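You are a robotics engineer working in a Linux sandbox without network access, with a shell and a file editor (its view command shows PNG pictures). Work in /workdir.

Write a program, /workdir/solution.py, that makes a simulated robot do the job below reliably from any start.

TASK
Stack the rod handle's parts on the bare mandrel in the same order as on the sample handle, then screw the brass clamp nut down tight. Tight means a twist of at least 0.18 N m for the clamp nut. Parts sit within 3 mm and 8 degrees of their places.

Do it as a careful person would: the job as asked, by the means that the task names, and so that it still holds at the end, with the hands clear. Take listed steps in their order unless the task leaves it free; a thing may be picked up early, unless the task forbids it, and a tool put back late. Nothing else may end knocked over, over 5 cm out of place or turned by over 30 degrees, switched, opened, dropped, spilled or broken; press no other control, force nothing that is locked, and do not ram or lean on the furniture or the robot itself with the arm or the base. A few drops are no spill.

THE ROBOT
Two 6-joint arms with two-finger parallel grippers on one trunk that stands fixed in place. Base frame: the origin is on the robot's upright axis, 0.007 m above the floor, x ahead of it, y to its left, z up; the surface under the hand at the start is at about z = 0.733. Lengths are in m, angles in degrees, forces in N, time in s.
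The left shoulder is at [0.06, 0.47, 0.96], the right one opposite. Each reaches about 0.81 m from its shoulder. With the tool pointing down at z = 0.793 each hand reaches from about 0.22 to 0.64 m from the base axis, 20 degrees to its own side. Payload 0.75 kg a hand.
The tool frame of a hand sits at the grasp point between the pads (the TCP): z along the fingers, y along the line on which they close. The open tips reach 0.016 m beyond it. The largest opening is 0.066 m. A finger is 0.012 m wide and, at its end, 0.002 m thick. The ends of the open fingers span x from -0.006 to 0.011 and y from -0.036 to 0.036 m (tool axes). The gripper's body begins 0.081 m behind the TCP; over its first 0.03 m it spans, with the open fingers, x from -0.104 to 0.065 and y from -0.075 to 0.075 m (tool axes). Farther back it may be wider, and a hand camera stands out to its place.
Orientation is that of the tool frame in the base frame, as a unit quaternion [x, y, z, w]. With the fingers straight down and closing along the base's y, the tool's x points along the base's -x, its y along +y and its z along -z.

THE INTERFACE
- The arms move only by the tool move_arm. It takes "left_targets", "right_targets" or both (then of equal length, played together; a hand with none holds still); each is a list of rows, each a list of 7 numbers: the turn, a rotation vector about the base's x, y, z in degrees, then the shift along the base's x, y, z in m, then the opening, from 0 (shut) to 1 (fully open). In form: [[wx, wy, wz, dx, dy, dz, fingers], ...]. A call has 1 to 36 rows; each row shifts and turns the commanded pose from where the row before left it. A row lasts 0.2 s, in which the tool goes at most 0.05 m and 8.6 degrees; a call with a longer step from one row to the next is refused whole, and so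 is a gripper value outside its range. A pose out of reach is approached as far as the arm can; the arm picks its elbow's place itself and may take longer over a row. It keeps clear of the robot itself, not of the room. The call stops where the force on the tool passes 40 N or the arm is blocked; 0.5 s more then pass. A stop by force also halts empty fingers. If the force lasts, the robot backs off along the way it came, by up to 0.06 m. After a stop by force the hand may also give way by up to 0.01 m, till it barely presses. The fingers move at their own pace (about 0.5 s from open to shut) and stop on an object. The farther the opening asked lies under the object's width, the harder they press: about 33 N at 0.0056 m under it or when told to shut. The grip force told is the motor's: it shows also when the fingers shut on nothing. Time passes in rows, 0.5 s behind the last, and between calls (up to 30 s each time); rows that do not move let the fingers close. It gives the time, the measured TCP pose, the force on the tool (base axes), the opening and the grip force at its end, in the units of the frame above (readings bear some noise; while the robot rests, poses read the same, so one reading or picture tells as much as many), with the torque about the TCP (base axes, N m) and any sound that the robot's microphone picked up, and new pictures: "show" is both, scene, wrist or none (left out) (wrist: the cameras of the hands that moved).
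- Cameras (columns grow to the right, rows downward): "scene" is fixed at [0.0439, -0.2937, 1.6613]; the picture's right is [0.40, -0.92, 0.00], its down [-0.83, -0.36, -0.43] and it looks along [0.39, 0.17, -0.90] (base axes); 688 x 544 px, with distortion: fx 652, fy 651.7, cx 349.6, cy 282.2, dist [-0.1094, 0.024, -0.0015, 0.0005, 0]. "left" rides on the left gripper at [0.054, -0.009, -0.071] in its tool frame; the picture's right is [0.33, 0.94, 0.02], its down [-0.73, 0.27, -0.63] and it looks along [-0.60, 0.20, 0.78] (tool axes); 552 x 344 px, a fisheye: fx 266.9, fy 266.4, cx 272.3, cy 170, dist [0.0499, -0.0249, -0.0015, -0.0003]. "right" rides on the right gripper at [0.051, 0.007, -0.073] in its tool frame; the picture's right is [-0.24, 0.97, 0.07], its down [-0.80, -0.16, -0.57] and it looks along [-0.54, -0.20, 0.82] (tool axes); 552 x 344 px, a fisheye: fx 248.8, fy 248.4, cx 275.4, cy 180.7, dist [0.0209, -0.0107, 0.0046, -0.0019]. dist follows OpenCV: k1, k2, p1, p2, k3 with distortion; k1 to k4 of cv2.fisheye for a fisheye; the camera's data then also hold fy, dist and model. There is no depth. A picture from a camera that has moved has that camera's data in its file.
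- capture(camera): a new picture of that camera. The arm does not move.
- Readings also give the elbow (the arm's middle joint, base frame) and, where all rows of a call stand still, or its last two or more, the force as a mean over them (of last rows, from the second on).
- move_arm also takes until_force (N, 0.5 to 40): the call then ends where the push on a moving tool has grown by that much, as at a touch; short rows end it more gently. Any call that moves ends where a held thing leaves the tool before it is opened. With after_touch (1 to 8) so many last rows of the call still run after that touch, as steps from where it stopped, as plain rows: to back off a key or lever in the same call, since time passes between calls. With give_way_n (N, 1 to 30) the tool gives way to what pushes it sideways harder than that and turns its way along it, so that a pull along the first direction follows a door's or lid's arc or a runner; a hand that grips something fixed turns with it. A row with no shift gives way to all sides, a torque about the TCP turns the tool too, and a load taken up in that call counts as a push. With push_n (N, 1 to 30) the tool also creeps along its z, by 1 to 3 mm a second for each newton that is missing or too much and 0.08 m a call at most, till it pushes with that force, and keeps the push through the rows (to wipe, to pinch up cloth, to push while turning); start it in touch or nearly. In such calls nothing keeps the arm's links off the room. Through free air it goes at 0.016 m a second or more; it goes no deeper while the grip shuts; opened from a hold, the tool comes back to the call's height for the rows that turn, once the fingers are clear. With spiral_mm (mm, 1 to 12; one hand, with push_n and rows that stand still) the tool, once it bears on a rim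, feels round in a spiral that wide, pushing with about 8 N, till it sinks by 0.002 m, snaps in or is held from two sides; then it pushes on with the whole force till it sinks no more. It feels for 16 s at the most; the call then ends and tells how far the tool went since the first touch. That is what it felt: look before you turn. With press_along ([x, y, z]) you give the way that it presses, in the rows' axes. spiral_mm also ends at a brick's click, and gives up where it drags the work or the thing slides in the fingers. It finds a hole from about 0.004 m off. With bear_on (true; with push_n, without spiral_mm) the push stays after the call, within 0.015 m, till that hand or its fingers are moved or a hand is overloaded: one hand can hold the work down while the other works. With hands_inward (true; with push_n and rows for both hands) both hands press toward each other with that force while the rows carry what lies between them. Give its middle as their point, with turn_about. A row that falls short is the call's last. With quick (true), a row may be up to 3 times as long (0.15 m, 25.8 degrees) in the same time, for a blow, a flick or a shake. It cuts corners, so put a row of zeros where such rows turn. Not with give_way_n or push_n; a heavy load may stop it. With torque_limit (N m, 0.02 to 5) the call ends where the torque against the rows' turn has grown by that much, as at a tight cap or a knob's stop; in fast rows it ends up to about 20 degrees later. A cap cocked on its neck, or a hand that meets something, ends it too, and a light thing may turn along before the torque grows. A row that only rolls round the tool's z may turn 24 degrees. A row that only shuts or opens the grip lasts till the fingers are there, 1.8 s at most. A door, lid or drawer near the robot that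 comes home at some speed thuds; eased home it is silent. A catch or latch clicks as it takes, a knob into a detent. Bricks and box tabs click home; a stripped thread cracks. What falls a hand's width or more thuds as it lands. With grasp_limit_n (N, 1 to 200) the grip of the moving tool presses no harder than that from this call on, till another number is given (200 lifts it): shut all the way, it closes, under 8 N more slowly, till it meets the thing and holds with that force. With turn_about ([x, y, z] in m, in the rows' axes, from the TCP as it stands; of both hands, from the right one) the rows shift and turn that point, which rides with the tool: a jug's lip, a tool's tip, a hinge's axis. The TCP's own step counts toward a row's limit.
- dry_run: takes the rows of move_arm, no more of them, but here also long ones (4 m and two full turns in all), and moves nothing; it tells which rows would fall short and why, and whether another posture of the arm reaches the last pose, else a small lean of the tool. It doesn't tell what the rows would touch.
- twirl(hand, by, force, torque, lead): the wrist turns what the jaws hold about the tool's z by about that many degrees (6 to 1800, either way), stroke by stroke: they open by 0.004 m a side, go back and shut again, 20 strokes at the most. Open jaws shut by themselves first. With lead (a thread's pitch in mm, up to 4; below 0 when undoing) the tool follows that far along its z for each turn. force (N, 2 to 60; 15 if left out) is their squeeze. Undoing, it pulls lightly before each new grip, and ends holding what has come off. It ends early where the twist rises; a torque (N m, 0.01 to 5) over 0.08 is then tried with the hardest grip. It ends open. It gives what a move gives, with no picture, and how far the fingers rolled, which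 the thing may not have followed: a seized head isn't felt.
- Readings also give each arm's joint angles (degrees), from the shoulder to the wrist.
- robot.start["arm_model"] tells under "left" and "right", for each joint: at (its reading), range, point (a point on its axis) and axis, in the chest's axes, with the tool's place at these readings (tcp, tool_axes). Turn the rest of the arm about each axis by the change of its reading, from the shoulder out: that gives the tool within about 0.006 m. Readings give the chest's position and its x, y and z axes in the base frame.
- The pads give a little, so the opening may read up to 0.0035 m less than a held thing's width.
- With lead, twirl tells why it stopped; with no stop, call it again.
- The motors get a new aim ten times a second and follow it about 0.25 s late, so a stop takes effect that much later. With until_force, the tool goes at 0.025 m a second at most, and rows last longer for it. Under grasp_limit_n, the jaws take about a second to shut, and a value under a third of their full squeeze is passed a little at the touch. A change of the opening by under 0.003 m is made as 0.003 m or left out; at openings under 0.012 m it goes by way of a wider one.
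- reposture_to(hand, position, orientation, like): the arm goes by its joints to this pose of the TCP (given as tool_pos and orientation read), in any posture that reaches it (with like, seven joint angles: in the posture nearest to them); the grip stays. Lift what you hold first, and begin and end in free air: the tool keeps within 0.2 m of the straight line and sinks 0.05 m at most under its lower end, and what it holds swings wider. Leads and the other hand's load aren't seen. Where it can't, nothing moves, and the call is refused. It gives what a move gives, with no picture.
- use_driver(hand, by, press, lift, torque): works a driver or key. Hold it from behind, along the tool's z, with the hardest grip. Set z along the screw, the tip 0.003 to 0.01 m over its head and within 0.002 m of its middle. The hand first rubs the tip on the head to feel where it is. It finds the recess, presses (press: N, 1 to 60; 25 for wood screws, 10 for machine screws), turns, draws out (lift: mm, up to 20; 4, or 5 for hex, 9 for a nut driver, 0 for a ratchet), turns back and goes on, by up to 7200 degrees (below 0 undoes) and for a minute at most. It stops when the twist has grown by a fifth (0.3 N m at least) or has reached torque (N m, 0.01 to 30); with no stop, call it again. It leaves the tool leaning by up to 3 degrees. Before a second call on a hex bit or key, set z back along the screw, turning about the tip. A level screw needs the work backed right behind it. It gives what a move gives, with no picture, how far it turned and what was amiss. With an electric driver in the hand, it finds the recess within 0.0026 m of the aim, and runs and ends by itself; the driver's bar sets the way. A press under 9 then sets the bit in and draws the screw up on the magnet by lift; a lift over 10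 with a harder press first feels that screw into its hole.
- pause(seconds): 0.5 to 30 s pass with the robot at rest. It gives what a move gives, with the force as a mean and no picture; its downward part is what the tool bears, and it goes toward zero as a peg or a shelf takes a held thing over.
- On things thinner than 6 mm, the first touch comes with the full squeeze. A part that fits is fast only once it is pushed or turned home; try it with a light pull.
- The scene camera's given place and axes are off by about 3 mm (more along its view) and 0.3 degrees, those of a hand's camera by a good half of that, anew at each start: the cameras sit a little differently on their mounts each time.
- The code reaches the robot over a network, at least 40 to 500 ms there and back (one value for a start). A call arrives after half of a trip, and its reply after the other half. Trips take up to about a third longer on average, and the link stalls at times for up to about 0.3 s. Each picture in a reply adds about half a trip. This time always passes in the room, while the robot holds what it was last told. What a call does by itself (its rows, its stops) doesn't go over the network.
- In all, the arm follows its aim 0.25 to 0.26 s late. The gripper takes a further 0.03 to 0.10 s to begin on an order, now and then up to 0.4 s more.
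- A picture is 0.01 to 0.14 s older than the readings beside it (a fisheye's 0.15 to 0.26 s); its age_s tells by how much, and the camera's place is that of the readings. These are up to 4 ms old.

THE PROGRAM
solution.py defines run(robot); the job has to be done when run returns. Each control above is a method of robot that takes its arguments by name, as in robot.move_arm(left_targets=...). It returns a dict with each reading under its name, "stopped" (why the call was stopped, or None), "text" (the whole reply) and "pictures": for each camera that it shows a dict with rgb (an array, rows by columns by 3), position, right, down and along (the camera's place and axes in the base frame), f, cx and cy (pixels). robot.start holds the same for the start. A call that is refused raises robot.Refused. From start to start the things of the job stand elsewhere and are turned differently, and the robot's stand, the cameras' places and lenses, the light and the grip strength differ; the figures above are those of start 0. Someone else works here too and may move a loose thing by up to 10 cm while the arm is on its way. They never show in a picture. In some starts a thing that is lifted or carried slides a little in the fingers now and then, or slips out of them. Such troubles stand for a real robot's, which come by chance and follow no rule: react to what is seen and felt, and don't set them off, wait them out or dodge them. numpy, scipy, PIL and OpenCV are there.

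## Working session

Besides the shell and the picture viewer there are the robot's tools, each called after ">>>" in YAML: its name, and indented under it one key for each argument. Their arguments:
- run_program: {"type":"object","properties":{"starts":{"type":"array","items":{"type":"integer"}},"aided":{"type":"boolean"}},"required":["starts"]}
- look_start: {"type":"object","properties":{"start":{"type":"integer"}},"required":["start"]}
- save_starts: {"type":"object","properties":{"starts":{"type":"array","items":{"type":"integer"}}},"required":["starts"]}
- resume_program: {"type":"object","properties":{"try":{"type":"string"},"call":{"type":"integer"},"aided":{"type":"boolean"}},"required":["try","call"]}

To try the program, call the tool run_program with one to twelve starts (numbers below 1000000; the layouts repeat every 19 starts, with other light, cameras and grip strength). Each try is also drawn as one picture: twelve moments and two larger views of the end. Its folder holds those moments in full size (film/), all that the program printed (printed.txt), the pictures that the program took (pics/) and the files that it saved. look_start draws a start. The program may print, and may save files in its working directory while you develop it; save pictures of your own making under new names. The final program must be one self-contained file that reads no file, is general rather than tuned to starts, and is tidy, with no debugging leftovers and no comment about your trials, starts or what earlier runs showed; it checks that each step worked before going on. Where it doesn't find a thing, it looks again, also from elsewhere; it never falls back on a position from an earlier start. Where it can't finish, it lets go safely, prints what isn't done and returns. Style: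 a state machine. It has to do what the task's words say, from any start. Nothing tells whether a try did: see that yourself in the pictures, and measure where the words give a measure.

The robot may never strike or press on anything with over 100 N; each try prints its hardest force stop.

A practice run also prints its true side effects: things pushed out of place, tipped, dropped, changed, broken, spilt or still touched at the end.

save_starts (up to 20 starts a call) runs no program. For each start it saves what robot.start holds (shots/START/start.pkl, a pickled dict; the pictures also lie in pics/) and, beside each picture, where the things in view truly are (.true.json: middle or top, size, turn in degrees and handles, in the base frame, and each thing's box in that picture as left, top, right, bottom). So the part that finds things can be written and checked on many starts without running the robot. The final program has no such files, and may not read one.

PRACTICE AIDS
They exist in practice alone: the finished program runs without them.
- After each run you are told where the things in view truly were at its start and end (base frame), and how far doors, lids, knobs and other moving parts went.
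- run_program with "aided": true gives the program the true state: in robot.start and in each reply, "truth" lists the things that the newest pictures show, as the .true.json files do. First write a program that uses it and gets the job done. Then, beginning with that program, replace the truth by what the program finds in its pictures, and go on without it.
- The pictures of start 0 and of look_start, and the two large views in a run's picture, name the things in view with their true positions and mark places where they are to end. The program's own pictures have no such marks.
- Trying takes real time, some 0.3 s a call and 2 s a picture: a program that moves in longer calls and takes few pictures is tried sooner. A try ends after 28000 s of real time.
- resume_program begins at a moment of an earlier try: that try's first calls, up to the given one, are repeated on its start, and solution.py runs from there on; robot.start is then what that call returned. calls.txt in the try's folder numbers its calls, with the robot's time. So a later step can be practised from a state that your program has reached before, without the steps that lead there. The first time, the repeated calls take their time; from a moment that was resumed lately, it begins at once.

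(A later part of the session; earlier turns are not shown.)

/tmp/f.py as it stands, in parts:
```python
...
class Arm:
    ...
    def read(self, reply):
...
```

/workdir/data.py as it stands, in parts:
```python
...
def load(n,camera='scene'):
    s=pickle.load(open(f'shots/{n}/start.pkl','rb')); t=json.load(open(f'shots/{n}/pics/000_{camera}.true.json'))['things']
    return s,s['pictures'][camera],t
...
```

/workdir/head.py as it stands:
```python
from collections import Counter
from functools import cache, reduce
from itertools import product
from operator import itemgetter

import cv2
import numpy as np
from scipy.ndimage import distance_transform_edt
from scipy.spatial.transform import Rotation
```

View /workdir/v/a.png

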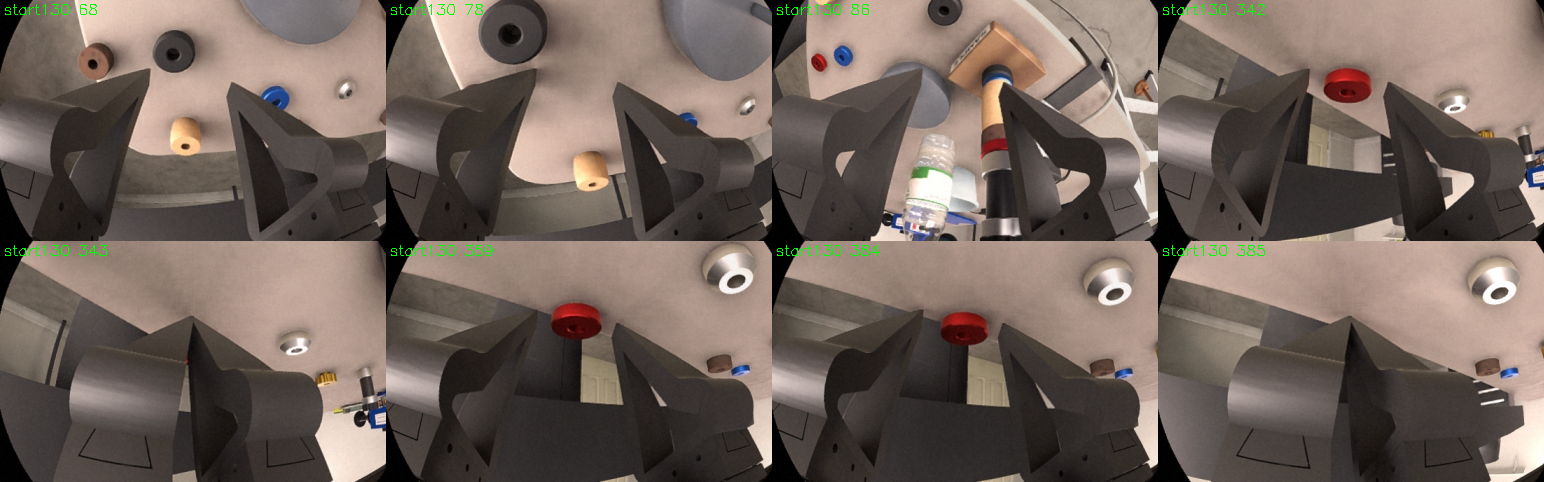

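```bash
cd /workdir && export OMP_NUM_THREADS=1 && cat > gt1.py <<'E'
import glob,re,pickle,numpy as np
np.set_printoptions(precision=1,suppress=True,linewidth=200)
num=lambda s:[float(x) for x in re.findall(r'-?\d+\.?\d*(?:e[-+]\d+)?',s)]
R=[];C=[]
for f in sorted(glob.glob('runs/0[345]*/notes.txt')):
    if f<'runs/036': continue
    run=f[5:-10]; T=open(f).read().split('\n')
    try: S=pickle.load(open(f'runs/{run}/snaps.pkl','rb'))
    except Exception: continue
    for j,l in enumerate(T):
        if 'close in' in l: C.append((*num(l),run))
        if ' touch True' in l and j+2<len(T) and ' off ' in T[j+1] and ('held' in T[j+2] or 'width' in T[j+2]):
            v=num(l); s=S[max(k for k in S if k[0]<v[0])]
            if s.get('axis',[0,0,1])[2]!=1: continue
            h=num(T[j+2]) if 'held' in T[j+2] else [np.nan]*8
            R.append(dict(run=run,side=s['hand'],i=int(v[0]),kind=s['kind'],tilt=s['grasp_way'][1],dz=v[4]-v[1],off=num(T[j+1])[1],held=h[1:4],lean=np.hypot(*h[4:6]),lost='width' in T[j+2] or 'not caught' in T[j+3]))
pickle.dump(R,open('gt1.pkl','wb'))
for a,b in ((-35,-15),(-15,-4),(-4,4),(4,15),(15,25),(25,40)):
    r=[x for x in R if a<=x['tilt']<b and x['kind']!='winding check']
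    if r: print(a,b,len(r),'dz',np.percentile([x['dz'] for x in r],[5,25,50,75,95]),'held x',np.nanpercentile([x['held'][0] for x in r],[5,50,95]),'z',np.nanpercentile([x['held'][2] for x in r],[5,50,95]),'lost',sum(x['lost'] for x in r))
for x in R:
    if x['lost']: print(x['run'],x['i'],x['kind'],x['tilt'],round(x['dz'],1),x['off'])
print('per arm: dz upright | tilted')
for k in sorted({(x['run'],x['side']) for x in R}):
    r=[x for x in R if (x['run'],x['side'])==k and x['kind']!='winding check']; a=[x['dz'] for x in r if abs(x['tilt'])<8]; b=[(x['tilt'],round(x['dz'],1)) for x in r if x['tilt']>25]
    if a and b: print(k[0][9:],k[1][0],round(np.median(a),1),round(np.std(a),1),[float(q[1]) for q in b],end=' | ')
print(); print(len(C),[c for c in C if c[2]<-0.002])
E
python gt1.py; cat src/30_room.py
```

```text
-35 -15 20 dz [-2.  -0.7  1.5  2.8  4.2] held x [-9.9 -4.4 -1.9] z [-5.9 -0.6  3.2] lost 0
-15 -4 5 dz [-3.8 -1.2  0.5  4.5  4.5] held x [-3.8 -1.4  2.8] z [-3.8  0.2  3.8] lost 0
-4 4 356 dz [-4.6 -1.3  0.   1.5  3.6] held x [-2.6 -0.1  2.5] z [-3.5  0.1  4.3] lost 1
4 15 212 dz [-3.7 -2.2 -0.8  0.9  3. ] held x [-2.8  1.   4.9] z [-2.6  1.7  5.5] lost 0
15 25 66 dz [-3.6 -2.8 -1.4 -0.   2.1] held x [-1.4  2.3  8.8] z [-1.8  2.9  7.7] lost 0
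25 40 33 dz [-4.9 -2.3 -0.9  0.1  0.7] held x [ 0.7  4.1 14.8] z [-6.1  3.2  7.9] lost 3
043_start55 388 blue ring 30 -4.0 -1.1
053_start111 350 burl ring 0 2.2 1.8
056_start130 342 red ring 30 -5.3 -1.8
056_start130 384 red ring 30 -4.7 -0.5
per arm: dz upright | tilted
14 l 2.6 0.9 [0.4, 0.0] | 21 r -1.4 0.6 [-1.9, -2.4] | 29 l -1.8 0.1 [-5.5] | 33 l -1.1 0.8 [-1.6] | 33 r -0.9 0.1 [-2.3] | 37 r 0.0 0.0 [-3.6] | 44 r 0.8 0.9 [-0.4] | 47 l -0.5 0.8 [-0.6] | 47 r 0.9 0.3 [0.2] | 53 l 1.4 0.0 [-0.9] | 47 l -0.2 0.8 [-0.9] | 47 r 0.8 0.5 [-0.1] | 59 l -0.4 0.7 [-1.9] | 59 r 2.4 0.6 [0.4, -0.1] | 100 r 0.3 0.0 [0.3] | 63 r 1.5 0.4 [0.6] | 68 r 3.0 0.5 [0.1] | 71 l -0.1 1.0 [-2.4] | 111 l 1.1 0.9 [0.2, -2.5] | 111 r 4.2 0.0 [1.7] | 120 r 1.3 0.0 [0.9] | 128 l 0.0 0.8 [-0.5] | 117 r -3.5 0.9 [-2.0] | 128 l 0.4 0.9 [-0.1] | 130 l -1.2 0.9 [-5.3, -4.7] | 
284 [(28.0, 0.033, -0.003, '055_start128'), (87.0, 0.015, -0.009, '055_start128'), (538.0, 0.013, -0.004, '055_start128'), (78.0, 0.013, -0.004, '056_start128'), (80.0, 0.015, -0.011, '056_start128'), (571.0, 0.014, -0.008, '056_start128'), (83.0, 0.022, -0.012, '056_start130'), (85.0, 0.025, -0.014, '056_start130')]


# ---------------------------------------------------------------- free space

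SHELF_FRONT, SHELF_TOP = 0.178, 0.836  # the robot's own shelf, which overhangs the table
BENCH, BENCH_REACH = np.array([0.39, 0.0, 0.0]), (0.3, 0.5)
CELL, LAYER = 0.004, 0.015


def hand_balls(opening):
    """Spheres (x, y, z, radius) in the tool frame that cover the hand; the first six are its fingertips."""
    half = opening * 500
    finger = [(0, 1, 10, 6), (1, 3, -2, 8), (2, 7, -18, 12), (2, 14, -38, 18), (0, 20, -62, 24)]
    balls = [(x, side * (half + y), z, r) for x, y, z, r in finger for side in (-1, 1)]
    balls += [(x, y, -92, 20) for x in (-12, 12) for y in (-58, -30, 30, 58)]
    balls += [(0, 0, -105, 34), (0, 0, -140, 36), (0, 0, -190, 42), (52, 0, -84, 17), (-93, 0, -118, 33), (-50, 0, -125, 26)]
    return np.array(balls) / 1000 - [0, 0, FINGERTIP, 0]


def comfortable(side, pos, axes):
    q = np.degrees(inverse(side, pos, axes))
    near = np.linalg.norm(pos - HAND * axes[..., 2] - SHOULDER[side], axis=-1) < REACH - 0.014
    return near & (q[..., 1] < 66) & (abs(q[..., 3]) < 75) & (q[..., 4] > 20) & (q[..., 4] < 117) & (abs(q[..., 5]) < 160)


def span(tilt):
    """About how far from its shoulder a hand with this tilt reaches on the table."""
    return REACH - 0.014 + HAND * np.sin(np.radians(abs(tilt)))


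def hull(mask):
    return cv2.fillConvexPoly(np.zeros_like(mask), cv2.convexHull(cv2.findNonZero(mask)), 1)


class Room:
    """What stands in the hand's way: known upright cylinders, and whatever else hides the table."""

    def __init__(self, view, table, posts):
        self.table = table
        self.posts = np.array(posts)  # x, y, radius, top
        self.cells = grid(BENCH + table * UP, BENCH_REACH, CELL)
        bare, pixels = view.bare.copy(), view.project(self.cells)
        to_thing, to_edge = (distance_transform_edt(view.pick(mask, pixels) > 0, CELL) for mask in (view.field, hull(view.field)))
        self.elbow_room = np.minimum(to_thing, 0.6 * to_edge)
        for x, y, radius, top in self.posts:
            view.cover(bare, np.array([x, y, table]), radius + 0.009, top - table)
        columns = self.cells[:, :, None] + np.arange(6)[:, None] * LAYER * UP
        solid = np.logical_and.accumulate(view.pick(bare, view.project(columns)) == 0, axis=2)
        solid[view.pick(hull(view.bare), pixels) == 0] = False
        self.clutter = distance_transform_edt(~np.pad(solid, ((0, 0), (0, 0), (0, 6))), (CELL, CELL, LAYER))

    def safety(self, side, pos, axes, opening, target):
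        """For tool poses: the gap to the known things other than `target`, and the gap to the clutter."""
        balls = hand_balls(opening)
        centres = pos[..., None, :] + balls[:, :3] @ np.swapaxes(axes, -1, -2)
        q = inverse(side, pos, axes)
        forearm = (rot(2, q[..., 0]) @ rot(1, q[..., 1] + q[..., 2] - np.pi / 2))[..., None, :, 0]
        wrist = (pos - HAND * axes[..., 2])[..., None, :]
        centres = np.concatenate([centres, wrist - forearm * np.arange(0.04, 0.25, 0.04)[:, None]], -2)
        radii = np.concatenate([balls[:, 3], np.full(6, 0.036)])
        posts = self.posts[(apart(self.posts, target) > 0.018) | (self.posts[:, 3] > self.table + 0.1)]
        beside = np.concatenate([apart(centres[..., None, :], posts) - posts[:, 2], centres[..., :1] - SHELF_FRONT], -1)
        over = centres[..., 2:] - np.append(posts[:, 3], SHELF_TOP)
        gap = np.hypot(np.maximum(beside, 0), np.maximum(over, 0)) + np.minimum(np.maximum(beside, over), 0)
        gap = gap.min(-1) - radii
        gap[..., :6] *= 2  # the fingertips are guided more closely than the rest
        index = np.round((centres - self.cells[0, 0]) / (CELL, CELL, LAYER)).astype(int)
        index = np.clip(index, 0, np.array(self.clutter.shape) - 1)
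        return gap.min(-1), (self.clutter[tuple(np.moveaxis(index, -1, 0))] - radii).min(-1)

    def grasp(self, side, foot, opening, tilts, short=0.0, tried=(), along=UP):
        """The best way for this hand to bring its fingertips to `foot`, or `short` of it: (merit, gap, heading, tilt).

        Unless `along` is upright, the hand has to head that way.
        """
        ways = [(bearing(side, foot) + swing, tilt) for swing in range(-150, 151, 6) for tilt in tilts]
        axes = np.array([attitude(*way) for way in ways])
        ahead = towards(np.array(ways)[:, 0])
        pos = foot - short * ahead
        gap, loose = self.safety(side, pos, axes, opening, foot)
        swing, tilt = (np.array(ways) - [bearing(side, foot), 0]).T
        merit = np.minimum(gap, 0.03) + np.minimum(gap, 0) + 0.5 * (np.clip(loose, -0.02, 0.03) - 0.03) - 2e-5 * abs(swing) - 1.5e-4 * abs(tilt - tilts[0])
        merit -= 0.004 * (tilt < 0)
        for place, way in tried:
            merit -= 0.012 * (apart(place, foot) < 0.02) * np.exp(-2 * ((axes - attitude(*way)) ** 2).sum((1, 2)))
        merit[~comfortable(side, pos, axes) | (ahead @ along < 0.997 * np.hypot(*along[:2]))] = -1
        best = merit.argmax()
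        return merit[best], gap[best], *ways[best]

    def free_spot(self, giver, taker, opening, giver_tilt, taker_tilt, wanted=0.05):
        """The place that suits both hands best, if possible with the `wanted` room round it: (merit, place, the giver's way)."""
        spots, room = self.cells[::3, ::3].reshape(-1, 3), self.elbow_room[::3, ::3].ravel()
        far = apart(spots, SHOULDER[taker])
        appeal = 0.5 * np.minimum(room, wanted) + 3 * np.minimum(room - 0.025, 0) - 0.05 * np.maximum(abs(spots[:, 1]) - 0.15, 0)
        appeal -= 0.01 * far + 0.7 * np.maximum(far + 0.02 - span(taker_tilt), 0)  # the part may come to stand a little farther off
        appeal -= (room < 0.018) | (apart(spots, SHOULDER[giver]) > span(giver_tilt))
        best = -np.inf, None, None
        for i in np.argsort(-appeal):
            if appeal[i] + 0.02 <= best[0]:
                break
            giving, _, *way = self.grasp(giver, spots[i], opening, [giver_tilt])
            taking = max(self.grasp(taker, spots[i], opening, [taker_tilt])[0], -0.03)
            best = max(best, (appeal[i] + min(giving, taking, 0.02) + min(giving, 0), spots[i], way), key=first)
        return best
```

```bash
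cd /workdir && wc -l src/* && cat build.sh && cat mkfinal.py && cat ed.py && ls runs 2>/dev/null | tail -20; ls | head -200 | tr '\n' ' '
```

```text
   67 src/10_geometry.py
  226 src/20_vision.py
   58 src/22_sample.py
  132 src/25_fit.py
  282 src/28_arm.py
  104 src/30_room.py
  885 src/40_job.py
   13 src/50_run.py
 1767 total
cat head.py src/*.py "$@" > solution.py && python -m py_compile solution.py && wc -l solution.py
import ast,glob,re,sys
src=open('head.py').read()+''.join(open(f).read() for f in sorted(glob.glob('src/*.py')))
lines=src.split('\n'); drop=set()
for n in ast.walk(ast.parse(src)):
    if isinstance(n,ast.Expr) and isinstance(n.value,ast.Call) and getattr(n.value.func,'id','')=='note':
        drop|=set(range(n.lineno-1,n.end_lineno))
out='\n'.join(l for i,l in enumerate(lines) if i not in drop)
tree=ast.parse(out)
assert 'note(' not in out
# unused locals / names
allnames={n.id for n in ast.walk(tree) if isinstance(n,ast.Name) and isinstance(n.ctx,ast.Load)}|{n.attr for n in ast.walk(tree) if isinstance(n,ast.Attribute) and isinstance(n.ctx,ast.Load)}
for f in ast.walk(tree):
    if isinstance(f,ast.FunctionDef):
        st={n.id for n in ast.walk(f) if isinstance(n,ast.Name) and isinstance(n.ctx,ast.Store)}|{a.arg for a in f.args.args}
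        ld={n.id for n in ast.walk(f) if isinstance(n,ast.Name) and isinstance(n.ctx,ast.Load)}
        un=st-ld-{'_','self'}
        if un: print('unused in',f.name,un)
        if f.name not in allnames and f.name not in('run','__init__'): print('unused def',f.name)
for n in tree.body:
    if isinstance(n,ast.Assign):
        for t in ast.walk(n.targets[0]):
            if isinstance(t,ast.Name) and t.id not in allnames: print('unused const',t.id)
    if isinstance(n,(ast.Import,ast.ImportFrom)):
        for a in n.names:
            if (a.asname or a.name) not in allnames: print('unused import',a.name)
for n in ast.walk(tree):
    if isinstance(n,ast.Attribute) and isinstance(n.ctx,ast.Store) and n.attr not in allnames: print('unused attr',n.attr)
open(sys.argv[1] if len(sys.argv)>1 else 'solution.py','w').write(out)
print(len(out.split('\n')),'lines',len(out),'bytes; longest',max(map(len,out.split('\n'))))
def sub(f,a,b):
    import glob; f,=glob.glob(f'src/*{f}*')
    s=open(f).read(); assert s.count(a)==1,(f,a,s.count(a)); open(f,'w').write(s.replace(a,b))
def put(f,name,text):
    """replace a whole def by name"""
    import glob,re; f,=glob.glob(f'src/*{f}*'); L=open(f).read().split('\n')
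    i,=[k for k,l in enumerate(L) if re.match(rf' *def {name}\(',l)]; ind=len(L[i])-len(L[i].lstrip()); j=i+1
    while j<len(L) and (not L[j].strip() or len(L[j])-len(L[j].lstrip())>ind): j+=1
    while not L[j-1].strip(): j-=1
    L[i:j]=text.strip('\n').split('\n') if text.strip() else []
    open(f,'w').write('\n'.join(L))
054_start122
054_start123
054_start124
054_start125
054_start126
054_start127
054_start128
054_start129
054_start130
054_start131
054_start132
054_start133
055_start126
055_start128
056_start117
056_start122
056_start126
056_start127
056_start128
056_start130
__pycache__ al1.pkl al1.py al2.py al3.py al4.py al5.py brief.py bt1.py build.sh bx.py calls.py cam.py caselib.py cases cp1.py cp2.py data.py dev.py dump.py e.py e50.py e51.py e52.py e53.py e54.py e55.py e56.py e57.py e58.py e59.py e60.py e61.py e62.py e63.py e64.py e65.py e66.py e67.py e68.py e69.py e70.py e71.py e72.py e73.py e74.py e75.py e76.py ed.py exp.py exp2.py exp2a.py exp3.py exp_t.py explib.py final_v1.py final_v2.py final_v3.py fitlib.py fl1.py fn1.pkl fn1.py fn2.py fn3.py fs1.py fs2.py ft1.py ft2.py ft3.py fv1.py gs.py gs9.py gt1.pkl gt1.py head.py hg1.py kin.py lagdata.pkl lg1.py lg2.py lg3.py lg4.py lg5.py lib.py logs.py m3.py mkfinal.py mont.py mv1.py nh1.py nl2.py nl3.py nl4.py nl5.py nl6.py nn.sh nutlog.py o3.txt on.pkl on1.py on2.py pics q1.py q2.py q3.py q4.py q5.py q6.py q7.py q8.py replay.py resnap.py rm1.py runs sa1.py sa2.py sa3.pkl sa3.py sa4.py sc1.py sd1.py shots show.py sl1.py sl2.py smoke.py solution.py src src_bak10 src_bak11 src_bak12 src_bak13 src_bak14 src_bak8 src_bak9 st.py st100.py start0 state.py t.py t10.py t11.py t12.py t13.py t14.py t15.py t16.py t17.py t18.py t19.py t2.py t20.py t21.py t22.py t23.py t24.py t3.py t30.py t31.py t32.py t33.py t4.py t5.py t6.py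 t7.py t8.py t9.py tb1.py tb2.py tb3.py tg1.py th.py th2.py th3.py th4.py tour.py tr1.py tx1.py tx2.py tx3.py tz.pkl v wc1.pkl wc1.py wc2.py wc3.py wc4.py wc5.py wc6.py wc7.py x_att.pkl x_bias.pkl x_lim.py x_rows.py x_sab.py x_slip.py z1.py 
```

```bash
cd /workdir && sed -n 1,420p src/40_job*
```

```text
# ---------------------------------------------------------------- the job

PARK = {"left": np.array([0.24, 0.54, 1.06]), "right": np.array([0.24, -0.54, 1.06])}
TABLE = 0.738  # its height till it has been measured
READY, HOVER = 0.012, 0.05  # heights over the mandrel's tip: to feel down from, and to look from
ROOM_TO_GRIP = 0.016
TILTS = 0, 10, 20, 30, -10, -20, -30
LEEWAY = 5  # degrees by which a part may be threaded with more tilt than is needed
# Ways to take a fallen part, from those that can turn it farthest: heading towards its top (1) or its foot (-1), and tilt.
RIGHTING = (1, -32), (1, -22), (-1, 34), (1, 0), (-1, 20), (1, 20), (-1, 0)
LOOKOUTS = [(x, side * y) for side in (1, -1) for x, y in ((0.24, 0.14), (0.42, 0.12), (0.36, 0.27), (0.22, 0.33))]
SAMPLE_VIEWS = (0.19, 0.095, 25), (0.17, 0.085, 29), (0.18, 0.075, 25), (0.16, 0.1, 32)  # height, distance, tilt
NUT_OPENING = 0.046
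TIGHT = 0.18  # N m
FAINTEST = 0.1  # score of a sighting
ROUNDS = (0.45, 0.001), (0.45, -0.008), (0.27, 0.008), (FAINTEST, 0.008)  # of seeking a part: the least score, and the least gap for the hand
PATIENCE = 45  # setbacks


def crossing(origins, points):
    """The point nearest to the lines from `origins` through `points`."""
    across = np.array([np.eye(3) - np.outer(d, d) for d in unit(np.array(points) - origins)])
    return np.linalg.solve(across.sum(0), np.einsum("nij,nj->i", across, origins))


class Allowance:
    """Learns from hits and misses how far to aim off the tip."""

    def __init__(self):
        self.offsets = grid(np.zeros(3), 0.004, 0.00025)
        self.usual = self.guess = self.bell([-0.0003, 0], [0.0009, 0.0004])  # the belief about all grips
        self.evidence = np.ones_like(self.usual)  # from the present grip

    def bell(self, middle, spread):
        return np.exp(-0.5 * (((self.offsets[..., :2] - middle[:2]) / spread) ** 2).sum(-1))

    @staticmethod
    def vary(belief):
        """Grips mostly differ little, but at times much."""
        return cv2.GaussianBlur(belief, (0, 0), 1) + 0.06 * cv2.GaussianBlur(belief, (0, 0), 3.6, sigmaY=9)

    def best(self):
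        return self.offsets.reshape(-1, 3)[cv2.GaussianBlur(self.vary(self.usual) * self.evidence, (0, 0), 3).argmax()]

    def renew(self):
        """Begin with a new grip."""
        usual = self.usual * self.vary(self.evidence)
        self.usual, self.evidence = usual / usual.max() + 0.05 * self.guess, np.ones_like(usual)

    def learn(self, offset, hit, tipped):
        """A part that has tipped in the fingers tells on which side of its bore it met the rod."""
        chance = 0.01 + 0.8 * self.bell(offset, 0.0011)
        side = np.tanh(tipped / 0.025) * np.tanh((self.offsets[..., 0] - offset[0]) / 0.0007)
        self.evidence *= chance if hit else (1 - chance) * (1 + 0.85 * side)


class Job:
    """A state machine: each state is a method that returns the next state."""

    def __init__(self, robot):
        self.robot = robot
        self.arms = {side: Arm(robot, side) for side in SHOULDER}
        self.table, self.scale = TABLE, 0.955
        self.order, self.stacked, self.kind = [], [], "stand"  # the kind is that of the wanted thing
        self.sightings, self.misses = [], []  # (score, kind, foot) of parts seen; places where the wanted one was not
        self.things, self.round = [], 0  # the sightings taken for true; the round of seeking the wanted part
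        self.grasp_way, self.tried = (0, 0), []  # how the wanted part is reached for; the places and ways that were in vain
        self.upset, self.axis = False, UP  # whether the wanted part may have fallen over, and how it has been seen to lie
        self.moved = False  # whether the wanted part has been stood somewhere for the working hand
        self.hand, self.setbacks, self.tight = self.arms["left"], 0, False
        self.sample = self.stand = self.tip = None
        self.allowance, self.seated, self.nut_start = Allowance(), False, 0.0

    @property
    def ceiling(self):
        return self.table + 0.33

    @property
    def sure(self):
        """The score that a sighting needs to be reached for."""
        return ROUNDS[self.round][0]

    def size(self, kind):
        z, r = outline(kind, self.scale)
        return z[-1], r.max()

    def park(self, arm):
        if np.linalg.norm(arm.aim - PARK[arm.side]) > 0.03:
            arm.travel(PARK[arm.side], (0, 0), self.ceiling, rest=0)
            arm.regain_aim()

    def take_turn(self, arm, opening=WIDEST):
        """Make this arm the one at work, with the other out of its way."""
        if arm is not self.hand:
            self.park(self.hand)
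        self.hand, arm.opening = arm, opening

    def look(self, arm, around):
        """The hand camera's newest picture, its colours balanced on the table that it shows nearest to `around`."""
        view, cells = arm.view(), self.room.cells
        far = apart(cells, around) + 0.1 * (self.room.elbow_room == 0) + (view.pick(view.rgb, view.project(cells)).max(-1) == 0)
        view.balance(cells[far < np.sort(far, None)[1500]])
        return view, Edges(view, self.scale)

    # ------------------------------------------------------------ looking over the table

    def stack_height(self, parts):
        return STACK_BASE * self.scale + sum(self.size(kind)[0] for kind in parts)

    def fixtures(self):
        """The stand and the sample as upright cylinders: (foot, radius, height)."""
        cylinders = [(self.stand, 0.05, 0.021), (self.stand, 0.016, self.stack_height(self.stacked)), (self.stand, 0.007, 0.245),
                     (self.sample, 0.046, 0.021), (self.sample, 0.018, 0.245)]
        return [cylinder for cylinder in cylinders if cylinder[0] is not None]

    def unbarred(self, kind, feet):
        """Those of `feet` where this kind of thing has not been looked for in vain."""
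        for missed, foot in self.misses:
            feet = feet[apart(feet, foot) >= 0.04 * (missed == kind)]
        return feet

    def spot_stand(self, view, feet):
        edges, options = Edges(view, self.scale), []
        for score, foot in view.search("stand", self.unbarred("stand", feet[::2, ::2]), self.scale, 0.15):
            foot, _, agree = edges.fit("stand", foot, UP, lean=1e-3, spreads=(4, 3, 2, 2, 1, 1))
            options.append((score + agree - abs(foot[2] - self.table) / 0.2, agree, foot))
        merit, agree, foot = max(options, key=first, default=(0, 0, None))
        if merit > 0.5:
            self.stand = view.sighted(foot, self.table)
            if view is self.scene and not self.order and agree > 0.6:
                self.scale *= (view.pos[2] - self.table) / (view.pos[2] - foot[2])

    def spot_sample(self, view, feet, least=0.45):
        for _, self.sample in view.search("sample", self.unbarred("sample", feet[::2, ::2]), self.scale, least):
            return True
        return False

    def spot_parts(self, view, feet, kinds):
        """Sightings (score, kind, foot) in a view, merged with the earlier ones whose place is not shown empty."""
        taken = np.zeros_like(view.bare)
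        for cylinder in self.fixtures():
            view.cover(taken, *cylinder)

        def within(mask, kind, foot):
            return view.pick(mask, view.project(foot + outline(kind, self.scale)[0][[0, -1]].mean() * UP)) > 0

        found = [(score, kind, foot) for kind in kinds for score, foot in view.search(kind, feet, self.scale, FAINTEST if kind == self.kind else 0.15)
                 if kind in BYSTANDERS or not within(taken, kind, foot)]
        for seat in [foot for _, kind, foot in found if kind == "reel seat"][:1]:  # its black top looks like a butt ring
            top = view.sighted(seat + 0.052 * UP, self.table + 0.007)
            found = [(score * (0.62 if kind == "butt ring" and apart(foot, top) < 0.012 else 1), kind, foot) for score, kind, foot in found]
        earlier = [(0.97 * score, kind, foot) for score, kind, foot in self.sightings
                   if kind in kinds and not (view is self.scene and within(view.bare, kind, foot))]
        pool, merged = found + earlier if view is self.scene else earlier + found, []
        for _, kind, foot in pool:
            same = [other for other in pool if other[1] == kind and apart(other[2], foot) < 0.02]
            if same[0][2] is foot:
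                merged.append((max(map(first, same)), kind, foot))
        return merged

    def spot_newcomer(self, view, feet):
        """Take what newly hides the table between the parked arms for the wanted part, however it lies."""
        hidden = view.pick(np.float32(self.scene.field > view.bare), view.project(feet + 0.012 * UP)) * (abs(feet[..., 1]) < 0.37)
        hidden = cv2.GaussianBlur(hidden * (1 - view.share("table", feet[..., None, :] + 0.012 * UP)), (0, 0), 6)
        note("   fallen", feet.reshape(-1, 3)[hidden.argmax()] * 1000, round(hidden.max(), 2))
        if hidden.max() > 0.15:
            self.sightings.append((0.6 + hidden.max() / 2, self.kind, feet.reshape(-1, 3)[hidden.argmax()]))

    def take_stock(self, view, feet):
        """Note what a view shows among `feet`, and decide anew which thing stands where."""
        if view is self.scene or self.stand is None:
            self.spot_stand(view, feet)
        if view is self.scene or self.sample is None:
            self.spot_sample(view, feet)
        unseen = Counter([*STOCK, NUT, *BYSTANDERS]) - Counter(self.stacked)
        self.sightings, self.things = self.spot_parts(view, feet, unseen), []
        missed = {kind for kind, _ in self.misses} & set(self.order[len(self.stacked):][:1])
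        for score, kind, foot in sorted(self.sightings, key=lambda sighting: -sighting[0] * (1 + (sighting[1] in missed))):
            barred = [f for _, _, f in self.things] + [f for k, f in self.misses if k == kind]
            if unseen[kind] and score > min(0.25, self.sure + (kind != self.kind)) and all(apart(foot, f) > 0.02 for f in barred):
                unseen[kind] -= 1
                self.things.append((score, kind, foot))
        cylinders = self.fixtures() + [(foot, *self.size(kind)[::-1]) for _, kind, foot in self.things if kind in LOOSE]
        for _, kind, foot in self.things:
            cylinders += [(foot + [x, y, 0], radius, height) for x, y, radius, height in np.array(BYSTANDERS.get(kind, ())) / 1000]
        self.room = Room(self.scene, self.table, [(*foot[:2], radius, self.table + height) for foot, radius, height in cylinders])

    def places(self, kind):
        things = self.things + [(1, "stand", self.stand), (1, "sample", self.sample)]
        return [foot for score, seen, foot in things if seen == kind and foot is not None and score > self.sure and abs(foot[1]) < 0.42]

    def survey(self):
        """Move both arms aside and look the table over."""
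        for arm in self.arms.values():
            self.park(arm)
        view, feet = View(self.robot.capture(camera="scene")["pictures"]["scene"]), grid(BENCH + self.table * UP, BENCH_REACH, 0.002)
        view.balance(grid(BENCH + self.table * UP, (0.15, 0.25), 0.01))
        if self.kind in LOOSE and (self.upset or self.moved or self.tried):
            self.spot_newcomer(view, feet)
        self.scene, self.axis = view, UP
        self.take_stock(view, feet)
        for kind in ("stand", "sample"):
            if not self.places(kind):
                self.kind = kind
                return self.search
        if self.tip is None or apart(self.tip, self.stand + self.stand_to_tip) > 0.012:
            if not self.stacked:
                return self.inspect_mandrel
            self.tip, self.soles = self.stand + self.stand_to_tip, self.soles[:1]
            self.way = self.posture(self.tip)
        if NUT in self.stacked:
            return self.reach_nut
        return self.choose if self.order else self.read_sample

    def register(self, view):
        """Shift a hand camera's view so that it agrees with the known places of things."""
        errors = [known - foot for _, kind, known in self.things if kind in LOOSE
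                  for _, foot in view.search(kind, grid(known, 0.046, 0.002), self.scale, 0.5)[:1]]
        view.pos = view.pos + np.median(errors or [0], 0)
        return view

    def search(self):
        """Look for the wanted thing with the hand cameras. Failing that, try the old places again, and then faint sightings."""
        last = [foot[:2] for kind, foot in self.misses if kind == self.kind][-1:]
        for x, y in sorted(LOOKOUTS, key=lambda lookout: sum(apart(lookout, foot) for foot in last)):
            arm, spot = self.arms["left" if y > 0 else "right"], np.array([x, y, self.table])
            self.take_turn(arm)
            arm.travel(at_height(spot, self.ceiling), (bearing(arm.side, spot), 0), self.ceiling, look=True)
            middle = spot + 0.08 * unit(at_height(spot - SHOULDER[arm.side], 0.0))
            middle[:2] = np.clip(middle[:2], BENCH[:2] - BENCH_REACH + 0.2, BENCH[:2] + BENCH_REACH - 0.2)
            self.take_stock(self.register(self.look(arm, middle)[0]), grid(middle, 0.2, 0.002))
            note("search", x, y, [(round(s, 2), f[:2] * 1000) for s, k, f in self.things if k == self.kind])
            if self.places(self.kind):
                return self.choose if self.kind in LOOSE else self.survey
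        if self.kind in LOOSE:
            self.round, self.upset = (self.round + 1) % len(ROUNDS), True
        if self.round < 2 or self.kind not in LOOSE:
            self.misses = []
        raise Setback(f"the {self.kind} is not in sight")

    def read_sample(self):
        """Look at the sample handle from the side, till two views agree on the order of its parts."""
        readings = []
        for height, short, tilt in SAMPLE_VIEWS:
            level = self.sample + height * UP
            _, _, *way, arm = max(((*self.room.grasp(arm.side, level, WIDEST, [tilt], short), arm) for arm in self.arms.values()), key=first)
            self.take_turn(arm)
            arm.travel(level - short * towards(way[0]), way, self.ceiling, look=True)
            view = self.look(arm, self.sample)[0]
            if not self.spot_sample(view, grid(self.sample, 0.05, 0.002), 0.3):
                continue
            score, order = read_handle(view, self.sample, self.scale)
            note("sample", self.sample * 1000, round(score, 2), order == ORDER[:-1] or order)
            if score > 0.4:
                if order in readings:
                    self.order, self.misses = order + [NUT], []
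                    return self.survey
                readings.append(order)
        if not readings:
            self.misses.append(("sample", self.sample))
            self.sample = None
        raise Setback("the sample is hard to read")

    # ------------------------------------------------------------ the mandrel

    def posture(self, tip):
        """The most upright way in which the working hand can reach the tip with its elbow well bent."""
        side = self.worker.side
        ways = [(bearing(side, tip), tilt) for tilt in range(45)]
        return next((way for way in ways if stretch(side, tip + READY * UP, self.plumb.T @ attitude(*way)) < 0.585), ways[-1])

    def hover(self, contact, axes, height=HOVER):
        """Swing the working hand down to `height` over the pose of contact, and take a picture."""
        arm = self.worker
        low = contact + 0.02 * UP
        high, there = (swung(arm.side, p, within_reach(arm.side, p, axes), rise)
                       for p, rise in ((low + 0.008 * UP, height + 0.02), (low, height - 0.02)))
        poses = [(*high, 0.03), (*there, 0.025)]
        if apart(arm.pos, contact) < 0.03:
            arm.play(arm.trace([(*swung(arm.side, arm.aim, arm.aim_axes, 0.06), 0.015), *poses]), look=True)
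        else:
            arm.travel(high[0], self.way, self.ceiling, poses, look=True)

    def find_foot(self, view, edges, near, reach=0.05):
        """Where the stand's foot is in a hand camera's view, or None."""
        for _, foot in view.search("stand", grid(at_height(near, self.table), reach, 0.003), self.scale, 0.15)[:1]:
            foot, _, agree = edges.fit("stand", foot, UP, lean=0.01)
            if agree > 0.35:
                return foot
        return None

    @staticmethod
    def fit_tip(edges, near, reach, kind="tip"):
        """The tip's place, within `reach` of `near` and at its height."""
        _, tip = edges.slide(kind, near, UP, grid(np.zeros(3), reach, 0.0003))
        return edges.fit(kind, tip, UP, lean=1e-4, rise=1e-5, spreads=(1, 1, 0.8))[0]

    def overlook(self, tip):
        """Hover with the hand upright, and so far short of the tip that its camera has the whole stand in view."""
        arm, (heading, tilt) = self.worker, self.way
        back = max(arm.stand_back(tip + HOVER * UP, (heading, 4), at_height(tip, self.table)), HAND * np.sin(np.radians(tilt)))
        self.hover(tip - back * towards(heading), self.plumb.T @ attitude(heading, 0))

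    def sweep(self, tip):
        """Look at the mandrel from the hand's place and from each side of it: the places, the views and their edges."""
        arm, looks = self.worker, []
        for swing in (0, -3, 6):
            if swing:
                spin = rot(2, np.radians(swing))
                arm.play(arm.trace([(SHOULDER[arm.side] + spin @ (arm.aim - SHOULDER[arm.side]), spin @ arm.aim_axes, 0.025)]), look=True)
            looks.append((arm.pos, *self.look(arm, tip)))
        return zip(*looks)

    def agree_on_tip(self, all_edges, guesses, reach):
        """The tip in each of several pictures, where it lies about equally far off its guess in all of them."""
        shifts = grid(np.zeros(3), reach, 0.0005)
        votes = sum(cv2.dilate(edges.score("rod", guess, UP, shifts.reshape(-1, 3)).reshape(shifts.shape[:2]), np.ones((7, 7)))
                    for edges, guess in zip(all_edges, guesses))
        shift = shifts.reshape(-1, 3)[cv2.blur(votes, (3, 3)).argmax()]
        note("   votes", shift * 1000, round(votes.max() / 3, 2))
        return np.array([self.fit_tip(edges, guess + shift, 0.003, "rod") for edges, guess in zip(all_edges, guesses)])

    def inspect_mandrel(self):
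        """Find the tip and the true vertical by looking at the whole mandrel from three places."""
        tip = self.stand + MANDREL * self.scale * UP
        arm = self.worker = min(self.arms.values(), key=lambda a: apart(SHOULDER[a.side], tip))
        self.take_turn(arm)
        self.tip, self.plumb = None, arm.level
        self.way = self.posture(tip)
        self.overlook(tip)
        hands, views, all_edges = self.sweep(tip)
        feet = [self.find_foot(view, edges, tip) for view, edges in zip(views, all_edges)]
        if any(foot is None for foot in feet):
            self.misses.append(("stand", self.stand))
            self.stand = None
            raise Setback("the stand is not where it was")
        tips = self.agree_on_tip(all_edges, feet + MANDREL * self.scale * UP, 0.028)
        seen, level = np.array([[view.pos for view in views], tips, feet]) - hands, np.eye(3)
        for _ in range(3):
            eyes, tips, feet = hands + seen @ level.T
            tip = crossing(eyes, tips)
            self.table = tip[2] - MANDREL * self.scale
            feet = eyes + (feet - eyes) * (self.table - eyes[:, 2:]) / (feet - eyes)[:, 2:]
            level = swing_onto(unit(tip - feet.mean(0)), UP) @ level
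        self.tip, self.plumb = tip, level @ arm.level
        arm.level = self.plumb
        self.weigh_table_height()
        self.way = self.posture(self.tip)
        note("tip", self.tip * 1000, "scale", round(self.scale, 3), "table", round(self.table, 4), np.degrees(rotvec(arm.level)), np.round(self.way), (tips - self.tip).ravel() * 1000, round(apart(hands[0], tip), 3))
        return self.rehearse

    def weigh_table_height(self):
        """Weigh the table's height under the tip against the usual one, and that at which the scene camera sees the stand there."""
        sight = self.stand - self.scene.pos
        slope, miss = sight[:2] / sight[2], (self.tip - self.scene.sighted(self.stand, self.table))[:2]
        self.table += (slope @ miss + 0.7 * (TABLE - self.table)) / (1.7 + slope @ slope)

    def rehearse(self):
        """Go down to the tip with empty fingers, to learn how far the hand strays from its readings on that way."""
        arm, axes = self.worker, self.plumb.T @ attitude(*self.way)
        tip, self.tip = self.tip, None
        self.hover(tip, axes)
        _, views, all_edges = self.sweep(tip)
        seen = crossing(np.array([view.pos for view in views]), self.agree_on_tip(all_edges, [tip] * 3, 0.009))
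        note("   again", (seen - tip) * 1000)
        if np.linalg.norm(seen - tip) > 0.025:
            raise Setback("the tip is not where it was")
        self.hover(seen, axes)
        view, edges = self.look(arm, seen)
        tip = self.fit_tip(edges, seen, 0.003, "rod")
        foot, end = self.find_foot(view, edges, tip, 0.012), self.fit_tip(edges, tip, 0.0006)
        self.rod = end - (at_height(end, self.table) if foot is None else view.sighted(foot, self.table))
        self.clarity = edges.score("tip", end, UP, np.zeros((1, 3)))[0]
        self.stand = self.scene.sighted(self.stand, self.table)
        self.stand_to_tip = tip - self.stand
        self.soles = []  # how far below the fingertips held parts were felt to end
        arm.go(tip + READY * UP, axes)
        arm.go(tip + 0.002 * UP, look=True)
        self.tip, self.stray = tip, self.fit_tip(Edges(arm.view(), self.scale), tip, 0.0018, "rod") - tip
        note("rehearse", self.tip * 1000, "rod", self.rod * 1000, "stray", self.stray * 1000, foot is None, round(self.clarity, 2))
        return self.survey

    # ------------------------------------------------------------ picking a part

    @property
    def endwise(self):
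        """Whether the wanted part is taken by its ends."""
        return abs(attitude(*self.grasp_way)[:, 1] @ self.axis) > 0.7

    def opening_for(self, endwise):
        height, radius = self.size(self.kind)
        return min((height if endwise else 2 * radius) + ROOM_TO_GRIP, WIDEST)

    @property
    def opening(self):
        return self.opening_for(self.endwise)

    def choose(self):
        """Decide which part comes next and how to take it: straight to the mandrel, or to a better spot first."""
        self.kind, worker = self.order[len(self.stacked)], self.worker
        feet, tilts = self.places(self.kind), [self.way[1], self.way[1] + LEEWAY * self.moved]
        if not feet:
            return self.search
        options = [(*self.room.grasp(worker.side, foot, self.opening, tilts, tried=self.tried), worker, foot) for foot in feet]
        if max(map(first, options)) < (-0.008 if self.moved else 0.002):
            for tilt, arm, foot in product(TILTS, self.arms.values(), feet):
                merit, *rest = self.room.grasp(arm.side, foot, self.opening, [tilt], tried=self.tried)
                merit -= 0.006 + 1.5e-4 * abs(tilt)
                if merit > max(map(first, options)):
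                    merit += min(self.room.free_spot(arm.side, worker.side, self.opening, tilt, self.way[1])[0] - 0.025, 0)
                    options.append((merit, *rest, arm, foot))
        self.take_best(options)
        self.target = self.chosen
        return self.examine if self.upset else self.approach

    def take_best(self, options):
        least = ROUNDS[self.round][1]
        merit, gap, *self.grasp_way, arm, self.chosen = max(options, key=lambda option: option[0] - 0.1 * (option[1] < least))
```

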